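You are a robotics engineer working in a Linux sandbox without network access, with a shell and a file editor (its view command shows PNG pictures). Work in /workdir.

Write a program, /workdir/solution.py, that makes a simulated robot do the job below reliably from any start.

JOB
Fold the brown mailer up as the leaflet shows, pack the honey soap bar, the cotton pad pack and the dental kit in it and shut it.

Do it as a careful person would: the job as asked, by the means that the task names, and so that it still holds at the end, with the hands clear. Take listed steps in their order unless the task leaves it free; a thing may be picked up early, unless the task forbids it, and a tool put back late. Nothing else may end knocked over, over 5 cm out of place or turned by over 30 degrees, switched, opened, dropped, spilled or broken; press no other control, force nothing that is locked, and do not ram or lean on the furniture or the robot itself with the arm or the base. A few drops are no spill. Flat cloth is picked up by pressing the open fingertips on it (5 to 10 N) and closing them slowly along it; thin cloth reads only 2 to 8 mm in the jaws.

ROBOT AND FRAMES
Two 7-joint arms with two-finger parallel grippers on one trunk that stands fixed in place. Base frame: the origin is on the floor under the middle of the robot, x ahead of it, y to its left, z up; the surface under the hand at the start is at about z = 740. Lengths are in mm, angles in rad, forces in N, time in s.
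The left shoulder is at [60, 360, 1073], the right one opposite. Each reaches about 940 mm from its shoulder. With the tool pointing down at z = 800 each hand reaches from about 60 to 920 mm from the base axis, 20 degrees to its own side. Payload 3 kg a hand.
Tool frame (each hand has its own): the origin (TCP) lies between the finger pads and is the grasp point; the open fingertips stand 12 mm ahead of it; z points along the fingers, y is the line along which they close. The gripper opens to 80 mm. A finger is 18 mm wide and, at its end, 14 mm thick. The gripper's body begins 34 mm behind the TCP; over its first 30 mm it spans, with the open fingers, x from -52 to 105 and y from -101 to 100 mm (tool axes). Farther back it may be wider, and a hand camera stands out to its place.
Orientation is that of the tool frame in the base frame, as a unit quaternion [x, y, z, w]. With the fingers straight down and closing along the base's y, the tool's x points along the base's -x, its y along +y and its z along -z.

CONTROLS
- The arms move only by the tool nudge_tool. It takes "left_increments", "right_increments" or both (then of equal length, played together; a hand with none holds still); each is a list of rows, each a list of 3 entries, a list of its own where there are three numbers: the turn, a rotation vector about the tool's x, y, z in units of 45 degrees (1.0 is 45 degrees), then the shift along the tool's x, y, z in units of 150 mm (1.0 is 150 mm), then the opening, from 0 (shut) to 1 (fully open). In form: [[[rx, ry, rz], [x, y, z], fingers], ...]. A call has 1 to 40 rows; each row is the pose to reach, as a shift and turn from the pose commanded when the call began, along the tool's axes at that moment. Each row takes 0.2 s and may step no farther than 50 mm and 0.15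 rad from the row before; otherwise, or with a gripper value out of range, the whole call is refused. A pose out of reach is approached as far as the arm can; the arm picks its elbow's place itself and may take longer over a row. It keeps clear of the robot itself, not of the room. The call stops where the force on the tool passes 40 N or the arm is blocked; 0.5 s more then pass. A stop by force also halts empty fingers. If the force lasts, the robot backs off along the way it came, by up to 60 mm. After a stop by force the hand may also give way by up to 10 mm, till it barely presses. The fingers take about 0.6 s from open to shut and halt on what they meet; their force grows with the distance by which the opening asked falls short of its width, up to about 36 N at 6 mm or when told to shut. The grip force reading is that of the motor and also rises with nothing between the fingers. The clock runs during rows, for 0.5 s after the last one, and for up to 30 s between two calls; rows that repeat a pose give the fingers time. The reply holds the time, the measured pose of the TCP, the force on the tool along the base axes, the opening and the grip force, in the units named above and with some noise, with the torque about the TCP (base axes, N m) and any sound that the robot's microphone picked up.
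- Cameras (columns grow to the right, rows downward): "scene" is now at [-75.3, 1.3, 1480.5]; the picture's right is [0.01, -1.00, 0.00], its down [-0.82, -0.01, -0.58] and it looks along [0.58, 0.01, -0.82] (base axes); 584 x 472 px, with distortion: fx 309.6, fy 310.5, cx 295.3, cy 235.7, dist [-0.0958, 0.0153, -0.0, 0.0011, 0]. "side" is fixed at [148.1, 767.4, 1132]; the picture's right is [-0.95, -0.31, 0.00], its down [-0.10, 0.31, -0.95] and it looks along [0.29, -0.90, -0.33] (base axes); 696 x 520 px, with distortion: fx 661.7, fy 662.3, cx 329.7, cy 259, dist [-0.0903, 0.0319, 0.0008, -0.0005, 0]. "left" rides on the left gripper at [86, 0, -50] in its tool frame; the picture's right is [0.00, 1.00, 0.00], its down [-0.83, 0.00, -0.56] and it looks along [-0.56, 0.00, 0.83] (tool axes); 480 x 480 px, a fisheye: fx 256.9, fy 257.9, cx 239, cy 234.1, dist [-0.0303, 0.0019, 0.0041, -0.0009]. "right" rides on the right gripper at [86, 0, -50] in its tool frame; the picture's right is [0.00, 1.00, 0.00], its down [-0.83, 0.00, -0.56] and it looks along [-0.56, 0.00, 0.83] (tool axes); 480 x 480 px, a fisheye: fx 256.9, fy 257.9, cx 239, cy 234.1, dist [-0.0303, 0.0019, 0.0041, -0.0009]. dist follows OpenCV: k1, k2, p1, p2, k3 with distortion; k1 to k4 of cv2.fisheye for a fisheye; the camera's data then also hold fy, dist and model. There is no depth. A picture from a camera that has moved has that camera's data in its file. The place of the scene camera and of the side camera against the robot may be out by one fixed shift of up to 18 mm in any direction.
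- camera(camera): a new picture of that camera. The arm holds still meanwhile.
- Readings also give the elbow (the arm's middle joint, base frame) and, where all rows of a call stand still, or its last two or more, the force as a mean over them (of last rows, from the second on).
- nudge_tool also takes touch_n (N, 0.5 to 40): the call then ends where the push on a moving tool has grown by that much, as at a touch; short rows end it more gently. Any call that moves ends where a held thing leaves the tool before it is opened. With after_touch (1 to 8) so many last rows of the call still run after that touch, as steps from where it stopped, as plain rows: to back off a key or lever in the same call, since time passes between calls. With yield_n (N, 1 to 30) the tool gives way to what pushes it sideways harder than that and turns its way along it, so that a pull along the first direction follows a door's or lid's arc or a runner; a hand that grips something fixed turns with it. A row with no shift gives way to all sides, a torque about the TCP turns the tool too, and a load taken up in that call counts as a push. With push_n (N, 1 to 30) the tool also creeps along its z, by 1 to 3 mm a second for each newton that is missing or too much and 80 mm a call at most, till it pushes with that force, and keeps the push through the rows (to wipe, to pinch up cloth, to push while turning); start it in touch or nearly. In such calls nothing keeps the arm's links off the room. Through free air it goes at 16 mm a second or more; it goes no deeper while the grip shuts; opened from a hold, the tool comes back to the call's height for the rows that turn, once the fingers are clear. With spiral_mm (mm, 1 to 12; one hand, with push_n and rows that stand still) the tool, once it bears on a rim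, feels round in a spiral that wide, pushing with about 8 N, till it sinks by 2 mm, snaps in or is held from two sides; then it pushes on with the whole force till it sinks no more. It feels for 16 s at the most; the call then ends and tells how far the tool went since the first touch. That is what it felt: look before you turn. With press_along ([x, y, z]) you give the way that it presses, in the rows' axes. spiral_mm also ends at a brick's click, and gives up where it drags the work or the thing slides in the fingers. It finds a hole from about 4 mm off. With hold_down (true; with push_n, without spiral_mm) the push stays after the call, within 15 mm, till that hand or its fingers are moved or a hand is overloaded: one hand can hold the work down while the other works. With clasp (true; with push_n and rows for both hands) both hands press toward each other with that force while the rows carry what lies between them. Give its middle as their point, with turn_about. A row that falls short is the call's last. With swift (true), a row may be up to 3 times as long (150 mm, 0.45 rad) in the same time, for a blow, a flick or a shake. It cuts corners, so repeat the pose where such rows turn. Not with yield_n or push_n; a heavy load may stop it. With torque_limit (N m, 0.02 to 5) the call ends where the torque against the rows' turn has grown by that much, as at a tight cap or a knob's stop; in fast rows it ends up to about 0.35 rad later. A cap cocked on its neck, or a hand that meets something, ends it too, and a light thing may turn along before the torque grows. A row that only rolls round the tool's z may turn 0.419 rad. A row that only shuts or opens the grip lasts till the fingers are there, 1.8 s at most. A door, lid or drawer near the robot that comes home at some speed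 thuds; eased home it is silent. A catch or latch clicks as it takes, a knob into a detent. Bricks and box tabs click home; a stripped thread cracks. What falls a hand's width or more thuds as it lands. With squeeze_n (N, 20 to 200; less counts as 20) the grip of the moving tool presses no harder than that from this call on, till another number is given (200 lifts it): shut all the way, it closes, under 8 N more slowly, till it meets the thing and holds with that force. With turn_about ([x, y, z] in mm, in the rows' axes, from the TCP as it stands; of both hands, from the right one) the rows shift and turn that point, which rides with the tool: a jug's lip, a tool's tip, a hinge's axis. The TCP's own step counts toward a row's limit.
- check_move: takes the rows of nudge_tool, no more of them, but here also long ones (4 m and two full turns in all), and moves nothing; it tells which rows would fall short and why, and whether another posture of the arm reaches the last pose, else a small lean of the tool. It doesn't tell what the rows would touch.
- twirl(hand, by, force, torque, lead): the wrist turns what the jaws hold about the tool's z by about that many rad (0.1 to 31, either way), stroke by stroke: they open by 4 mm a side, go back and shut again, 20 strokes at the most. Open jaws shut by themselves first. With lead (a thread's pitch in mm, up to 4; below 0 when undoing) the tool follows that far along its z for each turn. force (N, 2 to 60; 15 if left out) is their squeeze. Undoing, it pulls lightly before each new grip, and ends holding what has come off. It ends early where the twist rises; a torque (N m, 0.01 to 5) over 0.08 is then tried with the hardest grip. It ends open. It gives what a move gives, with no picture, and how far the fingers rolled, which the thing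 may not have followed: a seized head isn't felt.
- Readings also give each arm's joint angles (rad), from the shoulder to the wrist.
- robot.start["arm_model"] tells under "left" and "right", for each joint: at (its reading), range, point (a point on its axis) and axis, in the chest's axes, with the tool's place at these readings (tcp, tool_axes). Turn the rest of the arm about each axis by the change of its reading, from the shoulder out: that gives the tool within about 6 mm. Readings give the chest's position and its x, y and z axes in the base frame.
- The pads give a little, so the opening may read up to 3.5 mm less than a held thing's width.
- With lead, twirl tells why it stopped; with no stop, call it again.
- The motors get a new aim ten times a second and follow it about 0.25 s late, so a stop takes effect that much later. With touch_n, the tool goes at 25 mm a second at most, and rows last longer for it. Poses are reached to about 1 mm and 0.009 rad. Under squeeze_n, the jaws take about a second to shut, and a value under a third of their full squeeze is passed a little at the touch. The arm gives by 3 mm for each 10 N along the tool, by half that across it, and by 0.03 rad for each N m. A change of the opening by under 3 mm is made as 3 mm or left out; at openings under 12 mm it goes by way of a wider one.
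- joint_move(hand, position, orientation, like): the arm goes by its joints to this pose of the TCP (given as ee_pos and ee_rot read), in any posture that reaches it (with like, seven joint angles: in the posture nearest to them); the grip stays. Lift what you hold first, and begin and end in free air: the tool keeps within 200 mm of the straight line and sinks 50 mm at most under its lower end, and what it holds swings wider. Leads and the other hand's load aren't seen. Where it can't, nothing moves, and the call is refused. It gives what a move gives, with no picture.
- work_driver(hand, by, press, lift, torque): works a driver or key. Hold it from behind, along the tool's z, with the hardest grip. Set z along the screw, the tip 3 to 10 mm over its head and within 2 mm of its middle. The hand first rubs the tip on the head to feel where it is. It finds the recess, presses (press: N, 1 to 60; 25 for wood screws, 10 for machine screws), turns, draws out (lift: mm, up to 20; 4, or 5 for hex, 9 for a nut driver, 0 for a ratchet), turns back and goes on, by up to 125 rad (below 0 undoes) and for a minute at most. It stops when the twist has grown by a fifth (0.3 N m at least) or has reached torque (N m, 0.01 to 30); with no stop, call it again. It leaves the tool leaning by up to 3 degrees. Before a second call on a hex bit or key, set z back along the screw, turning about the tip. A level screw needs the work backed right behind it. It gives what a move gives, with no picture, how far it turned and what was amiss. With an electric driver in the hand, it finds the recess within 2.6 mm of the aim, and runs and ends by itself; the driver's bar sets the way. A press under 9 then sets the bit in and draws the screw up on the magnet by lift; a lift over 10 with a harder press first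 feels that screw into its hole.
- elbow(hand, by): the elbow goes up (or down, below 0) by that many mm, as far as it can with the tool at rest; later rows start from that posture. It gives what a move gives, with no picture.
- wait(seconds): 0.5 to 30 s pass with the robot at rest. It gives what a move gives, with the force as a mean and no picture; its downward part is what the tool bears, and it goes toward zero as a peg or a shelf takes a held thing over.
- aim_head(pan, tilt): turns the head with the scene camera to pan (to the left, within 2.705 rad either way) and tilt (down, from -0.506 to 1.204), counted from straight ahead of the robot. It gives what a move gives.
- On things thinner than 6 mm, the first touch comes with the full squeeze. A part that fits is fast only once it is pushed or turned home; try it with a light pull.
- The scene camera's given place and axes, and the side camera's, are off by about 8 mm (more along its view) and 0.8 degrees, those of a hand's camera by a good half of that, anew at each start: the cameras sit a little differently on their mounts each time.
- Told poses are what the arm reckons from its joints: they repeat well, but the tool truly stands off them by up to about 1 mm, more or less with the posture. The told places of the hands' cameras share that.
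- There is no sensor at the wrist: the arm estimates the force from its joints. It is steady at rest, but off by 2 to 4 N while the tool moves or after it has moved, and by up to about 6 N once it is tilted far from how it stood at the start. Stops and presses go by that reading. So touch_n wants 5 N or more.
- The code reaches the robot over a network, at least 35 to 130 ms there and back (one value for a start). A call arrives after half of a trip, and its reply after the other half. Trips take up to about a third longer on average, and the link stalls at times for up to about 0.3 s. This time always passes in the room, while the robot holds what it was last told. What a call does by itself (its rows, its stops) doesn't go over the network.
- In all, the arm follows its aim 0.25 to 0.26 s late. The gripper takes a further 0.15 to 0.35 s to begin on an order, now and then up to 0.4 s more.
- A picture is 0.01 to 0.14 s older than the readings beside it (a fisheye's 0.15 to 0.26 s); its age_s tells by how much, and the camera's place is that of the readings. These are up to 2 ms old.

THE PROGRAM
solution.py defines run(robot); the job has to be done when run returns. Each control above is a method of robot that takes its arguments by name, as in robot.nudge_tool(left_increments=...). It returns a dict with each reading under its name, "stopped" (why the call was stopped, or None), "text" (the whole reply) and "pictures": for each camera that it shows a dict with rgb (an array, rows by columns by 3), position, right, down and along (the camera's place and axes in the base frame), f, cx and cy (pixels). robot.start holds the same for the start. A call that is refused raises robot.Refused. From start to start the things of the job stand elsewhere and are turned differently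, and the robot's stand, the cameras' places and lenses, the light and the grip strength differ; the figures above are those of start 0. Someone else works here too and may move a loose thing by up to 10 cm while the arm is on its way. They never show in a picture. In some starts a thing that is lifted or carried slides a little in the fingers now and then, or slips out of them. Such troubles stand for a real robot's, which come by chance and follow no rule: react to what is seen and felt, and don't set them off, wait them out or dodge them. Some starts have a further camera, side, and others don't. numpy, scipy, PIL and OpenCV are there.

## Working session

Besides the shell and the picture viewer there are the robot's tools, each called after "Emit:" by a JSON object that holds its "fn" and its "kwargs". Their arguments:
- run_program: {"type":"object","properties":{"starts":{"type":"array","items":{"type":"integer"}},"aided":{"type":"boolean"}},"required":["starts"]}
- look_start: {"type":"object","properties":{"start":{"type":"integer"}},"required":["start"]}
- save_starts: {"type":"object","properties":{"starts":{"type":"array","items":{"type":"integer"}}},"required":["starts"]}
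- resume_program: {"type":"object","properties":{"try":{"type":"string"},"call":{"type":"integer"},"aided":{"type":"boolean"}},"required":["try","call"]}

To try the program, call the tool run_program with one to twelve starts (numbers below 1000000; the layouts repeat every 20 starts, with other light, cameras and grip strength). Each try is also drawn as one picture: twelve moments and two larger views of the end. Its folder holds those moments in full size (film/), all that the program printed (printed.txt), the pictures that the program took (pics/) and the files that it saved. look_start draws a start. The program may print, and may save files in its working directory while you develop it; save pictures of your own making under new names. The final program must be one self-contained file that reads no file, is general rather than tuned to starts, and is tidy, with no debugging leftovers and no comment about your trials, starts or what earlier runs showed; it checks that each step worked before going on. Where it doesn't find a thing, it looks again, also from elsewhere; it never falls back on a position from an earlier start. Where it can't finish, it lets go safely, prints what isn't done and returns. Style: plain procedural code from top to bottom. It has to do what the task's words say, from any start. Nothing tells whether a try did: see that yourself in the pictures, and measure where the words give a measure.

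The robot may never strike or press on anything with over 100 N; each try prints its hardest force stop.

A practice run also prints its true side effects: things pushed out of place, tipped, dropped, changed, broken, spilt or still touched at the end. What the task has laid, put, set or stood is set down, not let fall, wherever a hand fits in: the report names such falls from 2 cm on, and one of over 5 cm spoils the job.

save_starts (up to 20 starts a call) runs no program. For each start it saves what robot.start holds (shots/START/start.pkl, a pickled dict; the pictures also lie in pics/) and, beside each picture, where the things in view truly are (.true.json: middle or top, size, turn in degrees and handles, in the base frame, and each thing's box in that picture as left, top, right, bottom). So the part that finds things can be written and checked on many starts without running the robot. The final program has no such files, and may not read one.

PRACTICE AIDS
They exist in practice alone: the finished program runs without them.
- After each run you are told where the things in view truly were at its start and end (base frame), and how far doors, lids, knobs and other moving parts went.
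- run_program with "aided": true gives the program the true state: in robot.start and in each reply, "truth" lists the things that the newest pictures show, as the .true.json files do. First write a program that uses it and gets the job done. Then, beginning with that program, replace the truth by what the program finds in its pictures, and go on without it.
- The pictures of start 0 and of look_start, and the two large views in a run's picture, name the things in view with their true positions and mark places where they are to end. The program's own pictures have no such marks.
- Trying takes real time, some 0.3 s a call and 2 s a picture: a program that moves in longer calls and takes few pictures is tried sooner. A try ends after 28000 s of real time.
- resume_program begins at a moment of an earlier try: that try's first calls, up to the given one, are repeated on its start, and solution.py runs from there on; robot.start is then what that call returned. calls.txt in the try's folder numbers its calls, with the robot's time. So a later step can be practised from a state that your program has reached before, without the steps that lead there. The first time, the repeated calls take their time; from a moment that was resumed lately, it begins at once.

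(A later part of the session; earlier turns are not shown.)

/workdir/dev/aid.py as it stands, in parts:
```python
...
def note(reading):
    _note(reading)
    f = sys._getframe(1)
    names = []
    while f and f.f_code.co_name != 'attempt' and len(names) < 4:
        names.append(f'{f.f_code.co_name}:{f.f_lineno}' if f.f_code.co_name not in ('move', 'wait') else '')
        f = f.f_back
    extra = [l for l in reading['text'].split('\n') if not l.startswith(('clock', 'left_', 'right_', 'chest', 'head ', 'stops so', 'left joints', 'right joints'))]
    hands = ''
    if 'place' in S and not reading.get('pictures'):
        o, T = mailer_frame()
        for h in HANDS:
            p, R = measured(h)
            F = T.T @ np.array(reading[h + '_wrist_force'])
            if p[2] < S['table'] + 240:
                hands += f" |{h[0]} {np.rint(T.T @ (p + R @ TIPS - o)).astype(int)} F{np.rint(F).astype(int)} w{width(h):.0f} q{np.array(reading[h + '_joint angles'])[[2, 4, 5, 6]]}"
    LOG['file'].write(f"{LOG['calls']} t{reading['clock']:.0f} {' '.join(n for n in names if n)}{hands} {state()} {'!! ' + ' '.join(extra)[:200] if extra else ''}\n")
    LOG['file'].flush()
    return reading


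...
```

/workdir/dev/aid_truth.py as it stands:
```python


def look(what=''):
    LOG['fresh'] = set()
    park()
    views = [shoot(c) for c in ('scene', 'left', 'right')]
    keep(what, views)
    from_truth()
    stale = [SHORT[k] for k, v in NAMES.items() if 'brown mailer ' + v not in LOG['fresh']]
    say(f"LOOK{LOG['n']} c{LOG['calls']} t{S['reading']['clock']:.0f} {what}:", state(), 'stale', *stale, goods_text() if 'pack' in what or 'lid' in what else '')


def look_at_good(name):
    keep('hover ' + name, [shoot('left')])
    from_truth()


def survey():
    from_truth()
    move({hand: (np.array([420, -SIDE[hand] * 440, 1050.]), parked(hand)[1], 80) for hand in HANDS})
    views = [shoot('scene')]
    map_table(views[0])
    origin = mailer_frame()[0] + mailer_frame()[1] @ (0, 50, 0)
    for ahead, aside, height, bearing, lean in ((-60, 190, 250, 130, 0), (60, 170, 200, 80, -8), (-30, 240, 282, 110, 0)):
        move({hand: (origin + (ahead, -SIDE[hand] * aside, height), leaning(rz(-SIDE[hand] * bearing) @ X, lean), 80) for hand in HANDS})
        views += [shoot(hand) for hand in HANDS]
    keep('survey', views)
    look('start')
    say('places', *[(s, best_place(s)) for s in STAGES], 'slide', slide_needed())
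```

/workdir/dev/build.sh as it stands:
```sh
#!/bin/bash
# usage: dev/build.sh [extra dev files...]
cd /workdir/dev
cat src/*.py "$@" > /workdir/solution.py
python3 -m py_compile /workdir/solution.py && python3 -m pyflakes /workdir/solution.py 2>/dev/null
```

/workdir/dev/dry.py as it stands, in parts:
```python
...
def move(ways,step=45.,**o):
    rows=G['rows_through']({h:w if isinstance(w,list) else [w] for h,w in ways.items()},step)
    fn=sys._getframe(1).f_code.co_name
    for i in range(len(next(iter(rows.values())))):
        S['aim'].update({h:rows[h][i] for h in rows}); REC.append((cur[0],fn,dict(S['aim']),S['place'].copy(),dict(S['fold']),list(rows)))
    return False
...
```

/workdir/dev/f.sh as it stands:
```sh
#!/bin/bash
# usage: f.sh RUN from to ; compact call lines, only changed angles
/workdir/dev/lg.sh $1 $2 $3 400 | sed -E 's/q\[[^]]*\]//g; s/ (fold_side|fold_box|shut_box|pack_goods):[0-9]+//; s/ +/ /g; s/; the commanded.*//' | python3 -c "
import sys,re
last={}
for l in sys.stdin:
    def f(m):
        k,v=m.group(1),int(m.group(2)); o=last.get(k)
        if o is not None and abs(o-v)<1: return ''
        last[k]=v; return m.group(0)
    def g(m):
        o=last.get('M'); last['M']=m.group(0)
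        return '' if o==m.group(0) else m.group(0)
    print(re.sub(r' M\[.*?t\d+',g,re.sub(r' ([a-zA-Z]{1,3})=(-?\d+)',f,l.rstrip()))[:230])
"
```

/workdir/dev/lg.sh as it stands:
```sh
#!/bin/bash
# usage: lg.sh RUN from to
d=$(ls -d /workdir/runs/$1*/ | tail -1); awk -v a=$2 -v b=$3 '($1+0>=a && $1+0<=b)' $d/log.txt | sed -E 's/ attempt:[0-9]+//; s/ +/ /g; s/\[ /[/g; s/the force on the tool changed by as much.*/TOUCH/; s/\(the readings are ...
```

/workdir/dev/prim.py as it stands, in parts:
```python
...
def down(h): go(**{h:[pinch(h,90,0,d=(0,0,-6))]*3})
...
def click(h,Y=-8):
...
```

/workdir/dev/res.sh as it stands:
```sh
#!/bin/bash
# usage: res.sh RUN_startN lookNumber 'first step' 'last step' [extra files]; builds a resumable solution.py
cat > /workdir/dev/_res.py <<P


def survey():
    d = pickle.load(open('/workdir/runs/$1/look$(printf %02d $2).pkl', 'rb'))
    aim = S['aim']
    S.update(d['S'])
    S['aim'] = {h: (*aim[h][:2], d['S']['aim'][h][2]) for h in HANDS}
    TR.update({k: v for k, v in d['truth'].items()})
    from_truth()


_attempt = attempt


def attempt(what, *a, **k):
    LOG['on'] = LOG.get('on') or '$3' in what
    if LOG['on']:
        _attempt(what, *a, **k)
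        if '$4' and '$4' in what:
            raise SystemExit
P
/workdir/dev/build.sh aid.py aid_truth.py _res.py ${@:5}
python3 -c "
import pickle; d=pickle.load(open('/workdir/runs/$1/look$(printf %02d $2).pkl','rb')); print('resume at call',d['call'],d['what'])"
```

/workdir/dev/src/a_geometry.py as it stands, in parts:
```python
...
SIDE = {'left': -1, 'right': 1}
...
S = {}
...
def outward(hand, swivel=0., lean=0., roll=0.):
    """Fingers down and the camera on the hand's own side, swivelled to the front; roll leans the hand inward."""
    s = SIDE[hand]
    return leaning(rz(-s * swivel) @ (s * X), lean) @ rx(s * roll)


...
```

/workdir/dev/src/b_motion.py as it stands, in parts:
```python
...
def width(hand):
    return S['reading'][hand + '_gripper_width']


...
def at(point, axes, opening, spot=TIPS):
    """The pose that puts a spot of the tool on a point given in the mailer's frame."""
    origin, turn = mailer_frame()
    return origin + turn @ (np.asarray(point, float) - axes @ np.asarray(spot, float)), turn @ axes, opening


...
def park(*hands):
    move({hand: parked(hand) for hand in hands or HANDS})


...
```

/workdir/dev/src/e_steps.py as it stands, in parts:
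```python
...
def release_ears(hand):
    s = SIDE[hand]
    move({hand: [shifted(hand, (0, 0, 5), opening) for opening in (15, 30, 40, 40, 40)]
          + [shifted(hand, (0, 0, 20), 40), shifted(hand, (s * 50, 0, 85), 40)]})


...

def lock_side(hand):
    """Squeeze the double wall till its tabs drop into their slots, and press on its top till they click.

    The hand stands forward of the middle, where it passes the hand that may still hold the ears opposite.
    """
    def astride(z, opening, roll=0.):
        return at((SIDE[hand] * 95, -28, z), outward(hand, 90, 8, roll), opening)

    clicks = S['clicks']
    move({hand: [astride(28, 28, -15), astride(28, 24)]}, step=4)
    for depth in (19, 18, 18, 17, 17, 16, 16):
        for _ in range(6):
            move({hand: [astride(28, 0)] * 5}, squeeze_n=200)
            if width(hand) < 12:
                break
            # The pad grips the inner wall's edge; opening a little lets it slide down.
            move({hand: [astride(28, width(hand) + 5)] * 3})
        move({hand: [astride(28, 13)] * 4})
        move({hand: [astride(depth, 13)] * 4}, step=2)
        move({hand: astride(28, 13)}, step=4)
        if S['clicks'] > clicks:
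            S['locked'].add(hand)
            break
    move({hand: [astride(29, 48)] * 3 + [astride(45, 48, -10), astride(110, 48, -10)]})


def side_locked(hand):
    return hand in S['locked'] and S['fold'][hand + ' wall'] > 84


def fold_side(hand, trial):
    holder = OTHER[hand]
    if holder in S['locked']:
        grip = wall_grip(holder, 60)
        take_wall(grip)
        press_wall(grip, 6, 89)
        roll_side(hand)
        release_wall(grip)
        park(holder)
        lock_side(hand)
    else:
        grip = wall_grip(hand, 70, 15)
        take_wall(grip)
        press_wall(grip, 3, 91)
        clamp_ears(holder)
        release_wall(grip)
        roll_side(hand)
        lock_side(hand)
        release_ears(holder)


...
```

```bash
cd /workdir
python3 - <<'E'
p='dev/src/e_steps.py'; s=open(p).read()
a=s.index('def lock_side'); b=s.index('def side_locked')
s=s[:a]+'''def lock_side(hand, forward):
    """Close on the double wall till its tabs stand over their slots, and press on its top till they click.

    Forward of the middle, the hand passes the other one while that holds the ears opposite.
    """
    def astride(z, opening, roll=0.):
        return at((SIDE[hand] * 95, -8 - 20 * forward, z + 2.5 * forward), outward(hand, 90, 8 * forward, roll), opening)

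    clicks = S['clicks']
    move({hand: [astride(25, 28, -15), astride(25, 24)]}, step=4)
    for _ in range(7):
        move({hand: [astride(25, 0)] * 5}, squeeze_n=200)
        if width(hand) < 12:
            break
        # The pad grips the inner wall's edge; opening a little lets it slide down.
        move({hand: [astride(25, width(hand) + 5)] * 3})
    for gap in (9.8, 9.4, 10.2, 8.8) * 4:
        move({hand: [astride(25, 14)] * 3 + [astride(25, gap)] * 3}, step=4)
        move({hand: [astride(16, gap)] * 3}, step=2)
        move({hand: astride(25, gap)}, step=4)
        if S['clicks'] > clicks:
            S['locked'].add(hand)
            move({hand: [astride(25, 14)] * 3})
            move({hand: [astride(16, 14)] * 2}, step=2)
            break
    move({hand: [astride(25, 14)] + [astride(26, 48)] * 3 + [astride(45, 48, -10), astride(110, 48, -10)]})


'''+s[b:]
s=s.replace('''        park(holder)
        lock_side(hand)
''','''        park(holder)
        lock_side(hand, forward=False)
''').replace('''        lock_side(hand)
        release_ears(holder)
''','''        lock_side(hand, forward=True)
        release_ears(holder)
''')
open(p,'w').write(s)
p='dev/aid.py'; s=open(p).read()
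s=s.replace("w{width(h):.0f} q","w{width(h):.{1 if width(h) < 15 else 0}f} q")
open(p,'w').write(s)
E
dev/res.sh 066_start12 8 'lock the right' 'lock the left'
```

```text
resume at call 134 crease the right side
```

Emit:
{"fn": "resume_program", "kwargs": {"try": "066_start12", "call": 134, "aided": true}}

```text
start 12: the program ran to its end; ended at 679 s after 162 calls; force stops 1, the hardest at 58 N; side effects: none; picture: runs/073_start12/film.png
truly, at the start (base frame, mm): brown mailer middle [475.0, -120.0, 741.0], turned 143.0 degrees; honey soap bar middle [503.0, 227.0, 753.0], turned 82.0 degrees; brown mailer inside top [473.0, -123.0, 743.0], turned 143.0 degrees; cotton pad pack middle [424.0, 254.0, 752.0], turned 75.0 degrees; dental kit middle [354.0, 277.0, 752.0], turned 69.0 degrees; brown mailer front wall middle [530.0, -48.0, 741.0], turned to 0.0 degrees (shut 90.0, open 0.0); brown mailer left outer wall middle [580.0, -199.0, 741.0], turned to -0.0 degrees (shut 90.0, open 0.0); brown mailer left front ear middle [625.0, -122.0, 741.0], turned to -0.0 degrees (shut 90.0, open 0.0); brown mailer left wall top middle [608.0, -221.0, 741.0], turned to 0.0 degrees (shut 90.0, open 0.0); brown mailer back wall middle [421.0, -191.0, 741.0], turned to -0.0 degrees (shut 90.0, open 0.0); brown mailer left back ear middle [518.0, -263.0, 741.0], turned to 0.0 degrees (shut 90.0, open 0.0); brown mailer left inner wall middle [636.0, -242.0, 741.0], turned to 0.0 degrees (shut 90.0, open 0.0); welcome goods tray middle [432.0, 251.0, 744.0], turned 72.0 degrees; brown mailer right front ear middle [433.0, 24.0, 741.0], turned to -0.0 degrees (shut 90.0, open 0.0); brown mailer right outer wall middle [371.0, -40.0, 741.0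], turned to -0.0 degrees (shut 90.0, open 0.0); brown mailer right back ear middle [326.0, -117.0, 741.0], turned to 0.0 degrees (shut 90.0, open 0.0)
truly, at the end (base frame, mm): brown mailer middle [495.0, -160.0, 741.0], turned -86.0 degrees; honey soap bar middle [503.0, 227.0, 753.0], turned 82.0 degrees; brown mailer inside top [499.0, -159.0, 743.0], turned -86.0 degrees; cotton pad pack middle [424.0, 254.0, 752.0], turned 75.0 degrees; dental kit middle [354.0, 277.0, 752.0], turned 69.0 degrees; brown mailer left lid wing middle [557.0, -53.0, 859.0], turned to 51.1 degrees (shut 90.0, open 0.0); brown mailer tuck flap middle [592.0, -153.0, 941.0], turned to 0.0 degrees (shut 90.0, open 0.0); brown mailer lid middle [583.0, -153.0, 857.0], turned to 17.6 degrees (shut 90.0, open 0.0); brown mailer right lid wing middle [592.0, -264.0, 857.0], turned to -0.6 degrees (shut 90.0, open 0.0); brown mailer left front ear middle [442.0, -70.0, 780.0], turned to 93.6 degrees (shut 90.0, open 0.0); brown mailer left back ear middle [534.0, -63.0, 780.0], turned to 93.1 degrees (shut 90.0, open 0.0); brown mailer right wall top middle [505.0, -297.0, 796.0], turned to 46.6 degrees (shut 90.0, open 0.0); brown mailer right inner wall middle [503.0, -267.0, 812.0], turned to 58.1 degrees (shut 90.0, open 0.0); brown mailer left inner wall middle [480.0, 42.0, 742.0], turned to 0.0 degrees (shut 90.0, open 0.0); brown mailer left wall top middle [483.0, 7.0, 741.0], turned to -0.0 degrees (shut 90.0, open 0.0); brown mailer left outer wall middle [485.0, -29.0, 741.0], turned to -0.0 degrees (shut 90.0, open 0.0)
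truly, parts that move: brown mailer front wall turns from 90 (shut) to 0 (open) degrees: 0 at the start, 0 to 91.7 on the way, 66.5 at the end; brown mailer left outer wall turns from 90 (shut) to 0 (open) degrees: -0 at the start, -0 to 0.8 on the way, -0 at the end; brown mailer left front ear turns from 90 (shut) to 0 (open) degrees: -0 at the start, -0 to 94.7 on the way, 93.6 at the end; brown mailer left wall top turns from 90 (shut) to 0 (open) degrees: 0 at the start, 0 to 0 on the way, -0 at the end; brown mailer back wall turns from 90 (shut) to 0 (open) degrees: -0 at the start, -0 to 92.4 on the way, 66.8 at the end; brown mailer left back ear turns from 90 (shut) to 0 (open) degrees: 0 at the start, 0 to 94.4 on the way, 93.1 at the end; brown mailer left inner wall turns from 90 (shut) to 0 (open) degrees: 0 at the start, 0 to 0 on the way, 0 at the end; brown mailer right front ear turns from 90 (shut) to 0 (open) degrees: -0 at the start, -0 to 93.7 on the way, 85 at the end
```

```bash
cd /workdir; dev/f.sh 073_start12 7 150 | grep "lock_side" | sed -E 's/\|l \[-9[89] [0-9] [0-9]\] F\[[^]]*\] w[0-9.]+ //'
```

```text
14 t402 lock_side:803 |r [93 -28 28] F[-2 1 0] w26 lfe=83 ri=63
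15 t404 lock_side:805 |r [95 -28 30] F[4 -1 4] w9.3 F=86 lfe=86 lbe=86 ro=90 rt=70 ri=110 M[495, -170, 741] y-85 t0
16 t407 lock_side:811 |r [95 -28 30] F[-1 0 -2] w10.4 lfe=87 lbe=87 rt=69
17 t409 lock_side:812 |r [94 -28 26] F[7 0 24] w10.4 ri=109
18 t410 lock_side:813 |r [94 -28 28] F[2 -2 -2] w10.1 ri=110 M[495, -169, 742] y-85 t0
19 t413 lock_side:811 |r [94 -27 29] F[2 0 -1] w10.1 lfe=88 lbe=88
20 t415 lock_side:812 |r [94 -27 26] F[4 -2 22] w10.4 M[495, -169, 741] y-85 t0
21 t416 lock_side:813 |r [94 -27 28] F[0 1 0] w10.1 M[495, -169, 742] y-85 t0
22 t418 lock_side:811 |r [94 -28 28] F[1 1 0] w10.4
23 t420 lock_side:812 |r [94 -28 26] F[5 -1 22] w10.7 rt=70 ri=109 M[495, -169, 741] y-85 t0
24 t421 lock_side:813 |r [93 -28 28] F[1 2 -1] w10.4 rt=69 ri=110 M[495, -169, 742] y-85 t0
25 t423 lock_side:811 |r [93 -28 28] F[1 1 -1] w10.4 F=87 M[496, -168, 742] y-85 t0
26 t425 lock_side:812 |r [93 -28 26] F[4 -1 20] w10.4 M[496, -168, 741] y-85 t0
27 t426 lock_side:813 |r [93 -28 28] F[0 1 -1] w10.1 M[495, -168, 742] y-85 t0
28 t429 lock_side:811 |r [93 -28 28] F[0 0 -1] w12.5 lbe=89 ri=109
29 t431 lock_side:812 |r [93 -28 26] F[3 -2 21] w10.1 ri=110 M[495, -168, 741] y-85 t0
30 t432 lock_side:813 |r [93 -28 28] F[-3 0 -3] w10.1 M[495, -168, 742] y-85 t0
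31 t435 lock_side:811 |r [94 -28 28] F[0 0 0] w10.1 lbe=88 M[495, -169, 742] y-85 t0
32 t437 lock_side:812 |r [93 -28 26] F[3 -2 21] w10.4 M[495, -169, 741] y-85 t0
33 t438 lock_side:813 |r [93 -28 28] F[-1 0 -1] w10.1 M[495, -169, 742] y-85 t0
34 t440 lock_side:811 |r [93 -27 28] F[0 0 0] w10.4 M[496, -168, 742] y-85 t0
35 t442 lock_side:812 |r [93 -28 26] F[3 -1 23] w10.4 M[496, -168, 741] y-85 t0
36 t443 lock_side:813 |r [93 -28 28] F[-1 0 -2] w10.4 M[495, -168, 742] y-85 t0
37 t445 lock_side:811 |r [94 -28 28] F[-2 1 0] w10.1 M[496, -169, 742] y-85 t0
38 t447 lock_side:812 |r [94 -28 26] F[2 -2 22] w10.4 M[496, -169, 741] y-85 t0
39 t448 lock_side:813 |r [94 -28 28] F[-1 0 -1] w10.1 M[496, -169, 742] y-85 t0
40 t451 lock_side:811 |r [94 -28 28] F[0 0 -1] w10.4 M[496, -168, 742] y-85 t0
41 t453 lock_side:812 |r [93 -28 26] F[3 -2 21] w10.4 ri=109 M[496, -168, 741] y-85 t0
42 t454 lock_side:813 |r [93 -28 28] F[-1 0 -2] w10.4 ri=110 M[496, -168, 742] y-85 t0
43 t456 lock_side:811 |r [93 -28 28] F[1 -1 -1] w10.1
44 t458 lock_side:812 |r [93 -28 26] F[3 -3 21] w10.1 M[496, -168, 741] y-85 t0
45 t459 lock_side:813 |r [93 -28 28] F[0 0 -1] w10.1 M[496, -168, 742] y-85 t0
46 t461 lock_side:811 |r [93 -28 29] F[-1 -1 0] w10.4 lbe=89 M[496, -168, 742] y-84 t0
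47 t463 lock_side:812 |r [93 -28 26] F[3 -3 23] w10.7 lbe=88 M[496, -168, 741] y-85 t0
48 t464 lock_side:813 |r [93 -28 28] F[-1 -1 -1] w10.4 M[496, -168, 742] y-85 t0
49 t466 lock_side:811 |r [93 -28 28] F[1 -1 1] w10.4 lbe=89
50 t468 lock_side:812 |r [93 -28 26] F[4 -2 23] w10.4 lbe=88 M[496, -168, 741] y-85 t0
51 t470 lock_side:813 |r [93 -28 28] F[0 0 1] w10.4 M[496, -168, 742] y-85 t0
52 t472 lock_side:811 |r [94 -28 28] F[-1 0 1] w10.7
53 t474 lock_side:812 |r [94 -28 26] F[4 -4 24] w9.3 rt=72 ri=108 M[496, -168, 741] y-85 t0
54 t475 lock_side:813 |r [94 -28 28] F[0 -2 -1] w9.3 M[496, -168, 742] y-84 t0
55 t477 lock_side:811 |r [94 -28 29] F[1 -1 0] w10.1 rt=69 ri=110
56 t479 lock_side:812 |r [93 -28 26] F[4 -2 22] w10.4 M[496, -168, 741] y-84 t0
57 t480 lock_side:813 |r [93 -28 28] F[1 0 0] w9.9 rt=70 M[496, -168, 742] y-85 t0
58 t482 lock_side:811 |r [93 -28 28] F[-1 0 0] w10.4 rt=69 M[496, -168, 742] y-84 t0
59 t484 lock_side:812 |r [93 -28 26] F[3 -2 22] w10.4 ri=109 M[496, -168, 741] y-84 t0
60 t486 lock_side:813 |r [93 -28 28] F[-1 0 -2] w10.4 ri=110 M[496, -168, 742] y-84 t0
61 t488 lock_side:811 |r [94 -28 28] F[-1 -1 -1] w10.4
62 t490 lock_side:812 |r [93 -28 26] F[2 -3 22] w10.4 M[496, -168, 741] y-84 t0
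63 t491 lock_side:813 |r [93 -28 28] F[-1 -1 0] w10.4 M[496, -168, 742] y-84 t0
64 t494 lock_side:819 |r [95 -28 113] F[1 1 -1] w48 B=91
100 t570 lock_side:803 |l [-102 0 6] F[0 -2 3] w0.0 |r [94 -28 28] F[1 -1 2] w26 F=67 rfe=88 rbe=88 ro=86 rt=40 ri=74
101 t572 lock_side:805 |l [-102 0 6] F[-1 -2 2] w0.0 |r [95 -28 28] F[1 -1 2] w0.0 rt=41
102 t575 lock_side:811 |l [-102 0 6] F[0 -2 3] w0.0 |r [94 -28 28] F[-1 0 2] w9.9 rt=42 ri=73 M[495, -163, 742] y-86 t0
103 t577 lock_side:812 |l [-102 0 6] F[-1 -1 3] w0.0 |r [93 -28 26] F[0 -4 22] w9.9 rt=44 ri=70
104 t578 lock_side:813 |l [-102 0 6] F[-1 -1 3] w0.0 |r [94 -28 28] F[0 -1 2] w9.9
105 t580 lock_side:811 |l [-102 0 6] F[0 -2 3] w0.0 |r [95 -28 28] F[0 0 3] w9.9 M[495, -164, 741] y-85 t0
106 t582 lock_side:812 |l [-102 0 6] F[0 -1 3] w0.0 |r [93 -28 27] F[0 -4 22] w9.9 rt=46 ri=67 M[495, -164, 742] y-85 t0
107 t583 lock_side:813 |l [-102 0 6] F[0 -2 3] w0.0 |r [95 -28 28] F[-1 0 1] w9.9 ro=87 ri=68 M[495, -164, 741] y-85 t0
108 t585 lock_side:811 |l [-102 0 6] F[0 -2 2] w0.0 |r [95 -28 28] F[0 0 -1] w9.9
109 t587 lock_side:812 |l [-102 0 6] F[0 -1 3] w0.0 |r [93 -28 26] F[-1 -4 21] w9.9 rt=47 ri=66 M[495, -164, 742] y-85 t0
110 t588 lock_side:813 |l [-102 0 5] F[0 -1 3] w0.0 |r [95 -28 28] F[0 1 0] w9.9 ri=67 M[495, -164, 741] y-85 t0
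111 t590 lock_side:811 |l [-102 0 6] F[0 -2 2] w0.0 |r [95 -28 28] F[1 0 1] w8.1
112 t592 lock_side:812 |l [-102 0 6] F[1 -1 3] w0.0 |r [93 -28 26] F[0 -2 22] w8.1 rt=49 ri=64
113 t594 lock_side:813 |l [-102 0 6] F[0 -2 3] w0.0 |r [95 -28 28] F[-1 0 2] w8.1 rt=48 ri=65
114 t596 lock_side:811 |l [-102 0 6] F[0 -2 2] w0.0 |r [95 -28 28] F[0 -1 0] w9.9 M[495, -165, 741] y-85 t0
115 t598 lock_side:812 |l [-102 0 6] F[0 -1 3] w0.0 |r [93 -28 26] F[1 -4 22] w9.9 rfe=89 rbe=89 rt=49 ri=64
116 t599 lock_side:813 |l [-102 0 6] F[0 -2 3] w0.0 |r [95 -28 28] F[0 0 2] w9.9 rfe=88 rbe=88 rt=48 ri=65 M[495, -165, 742] y-85 t0
117 t601 lock_side:811 |l [-102 0 6] F[0 -2 2] w0.0 |r [95 -28 28] F[0 0 0] w9.9 M[495, -165, 741] y-85 t0
118 t603 lock_side:812 |l [-102 0 6] F[0 -2 3] w0.0 |r [93 -28 26] F[0 -3 22] w9.9 rt=49 ri=64
119 t604 lock_side:813 |l [-102 0 6] F[0 -2 3] w0.0 |r [94 -28 28] F[0 0 2] w9.9 rt=48 ri=65
120 t606 lock_side:811 |l [-102 0 6] F[0 -2 2] w0.0 |r [94 -29 28] F[0 1 -1] w9.9
121 t608 lock_side:812 |l [-102 0 6] F[0 -1 3] w0.0 |r [93 -28 26] F[1 -4 22] w9.9 rt=49 ri=64
122 t610 lock_side:813 |l [-102 0 5] F[0 -1 1] w0.0 |r [95 -29 28] F[1 0 0] w9.9 rt=48 ri=65
123 t612 lock_side:811 |l [-102 0 6] F[0 -1 2] w0.0 |r [95 -29 28] F[1 0 -1] w8.1
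124 t614 lock_side:812 |l [-102 0 6] F[0 -1 2] w0.0 |r [93 -28 26] F[2 -4 23] w8.1 rfe=89 rbe=89 rt=49 ri=63
125 t615 lock_side:813 |l [-102 0 6] F[0 -1 2] w0.0 |r [95 -29 28] F[2 -1 1] w8.1 rfe=88 rbe=88 rt=48 ri=64
126 t617 lock_side:811 |l [-102 0 6] F[0 -1 2] w0.0 |r [95 -28 28] F[1 -1 -1] w9.9 ri=65
127 t619 lock_side:812 |l [-102 0 6] F[-1 -1 2] w0.0 |r [93 -28 26] F[2 -4 21] w9.9 rt=49 ri=63
128 t620 lock_side:813 |l [-102 0 6] F[0 -1 2] w0.0 |r [95 -29 28] F[1 -1 -1] w9.9 rt=48 ri=64
129 t623 lock_side:811 |l [-102 0 6] F[0 -1 2] w0.0 |r [95 -29 28] F[1 -1 -1] w9.9
130 t625 lock_side:812 |l [-102 0 6] F[0 -1 2] w0.0 |r [93 -28 26] F[2 -4 21] w9.9 rt=49 ri=63
131 t626 lock_side:813 |l [-102 0 6] F[0 -1 2] w0.0 |r [95 -28 28] F[1 0 0] w9.9 rt=48 ri=64
132 t628 lock_side:811 |l [-102 0 6] F[0 -1 2] w0.0 |r [95 -28 28] F[1 0 -1] w9.9 ri=65
133 t630 lock_side:812 |l [-102 0 6] F[0 -1 2] w0.0 |r [93 -28 26] F[1 0 22] w9.9 rt=49 ri=63
134 t631 lock_side:813 |l [-102 0 6] F[0 -1 2] w0.0 |r [95 -28 28] F[0 1 0] w9.9 ri=64 M[495, -165, 742] y-85 t0
135 t634 lock_side:811 |l [-102 0 6] F[0 -1 2] w0.0 |r [95 -28 28] F[0 1 -1] w8.1 rt=48 M[495, -165, 741] y-85 t0
136 t636 lock_side:812 |l [-102 0 6] F[-1 -1 2] w0.0 |r [93 -28 26] F[1 -2 21] w8.1 rfe=89 rbe=89 rt=49 ri=63
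137 t637 lock_side:813 |l [-102 0 6] F[0 -1 2] w0.0 |r [95 -28 28] F[1 0 0] w8.1 rfe=88 rbe=88 ri=64
138 t639 lock_side:811 |l [-102 0 6] F[-1 -1 1] w0.0 |r [95 -28 28] F[1 -1 -1] w9.9 rt=48
139 t641 lock_side:812 |l [-102 0 6] F[-1 -1 2] w0.0 |r [93 -28 26] F[2 -4 22] w9.9 rfe=89 rbe=89 rt=49 ri=63
140 t642 lock_side:813 |l [-102 0 6] F[0 -1 2] w0.0 |r [95 -28 28] F[1 -1 -1] w9.9 rfe=88 rbe=88 ri=64
141 t645 lock_side:811 |l [-102 0 6] F[-1 -1 1] w0.0 |r [95 -28 28] F[1 -1 -1] w9.9 rt=48
142 t647 lock_side:812 |l [-102 0 6] F[-1 -1 2] w0.0 |r [93 -28 26] F[3 -3 23] w9.9 rfe=89 rbe=89 ro=88 rt=49 ri=63
143 t648 lock_side:813 |l [-102 0 6] F[0 -1 2] w0.0 |r [95 -28 28] F[1 -1 2] w9.9 rfe=88 rbe=88 ro=87 ri=64
144 t650 lock_side:811 |l [-102 0 6] F[0 -1 1] w0.0 |r [95 -28 28] F[1 -1 0] w9.9 rt=48
145 t652 lock_side:812 |l [-102 0 6] F[-1 -1 2] w0.0 |r [93 -28 26] F[2 -3 23] w9.9 rt=49 ri=63
146 t653 lock_side:813 |l [-102 0 6] F[0 -1 2] w0.0 |r [95 -28 28] F[0 0 1] w9.9 F=66 ri=64 M[495, -166, 741] y-85 t0
147 t656 lock_side:811 |l [-102 0 5] F[0 -1 1] w0.0 |r [95 -28 28] F[2 0 -1] w8.1 rt=48
148 t658 lock_side:812 |l [-102 0 6] F[-1 -1 2] w0.0 |r [93 -28 26] F[1 -3 22] w8.1 rfe=89 rbe=89 rt=49 ri=63
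149 t659 lock_side:813 |l [-102 0 6] F[-1 -1 2] w0.0 |r [95 -28 28] F[0 2 0] w8.1 rfe=88 rbe=88 ri=64
150 t662 lock_side:819 |l [-102 0 6] F[-1 2 1] w0.0 |r [95 -28 113] F[1 0 -2] w48 rt=47 ri=68 M[495, -160, 741] y-86 t0
```

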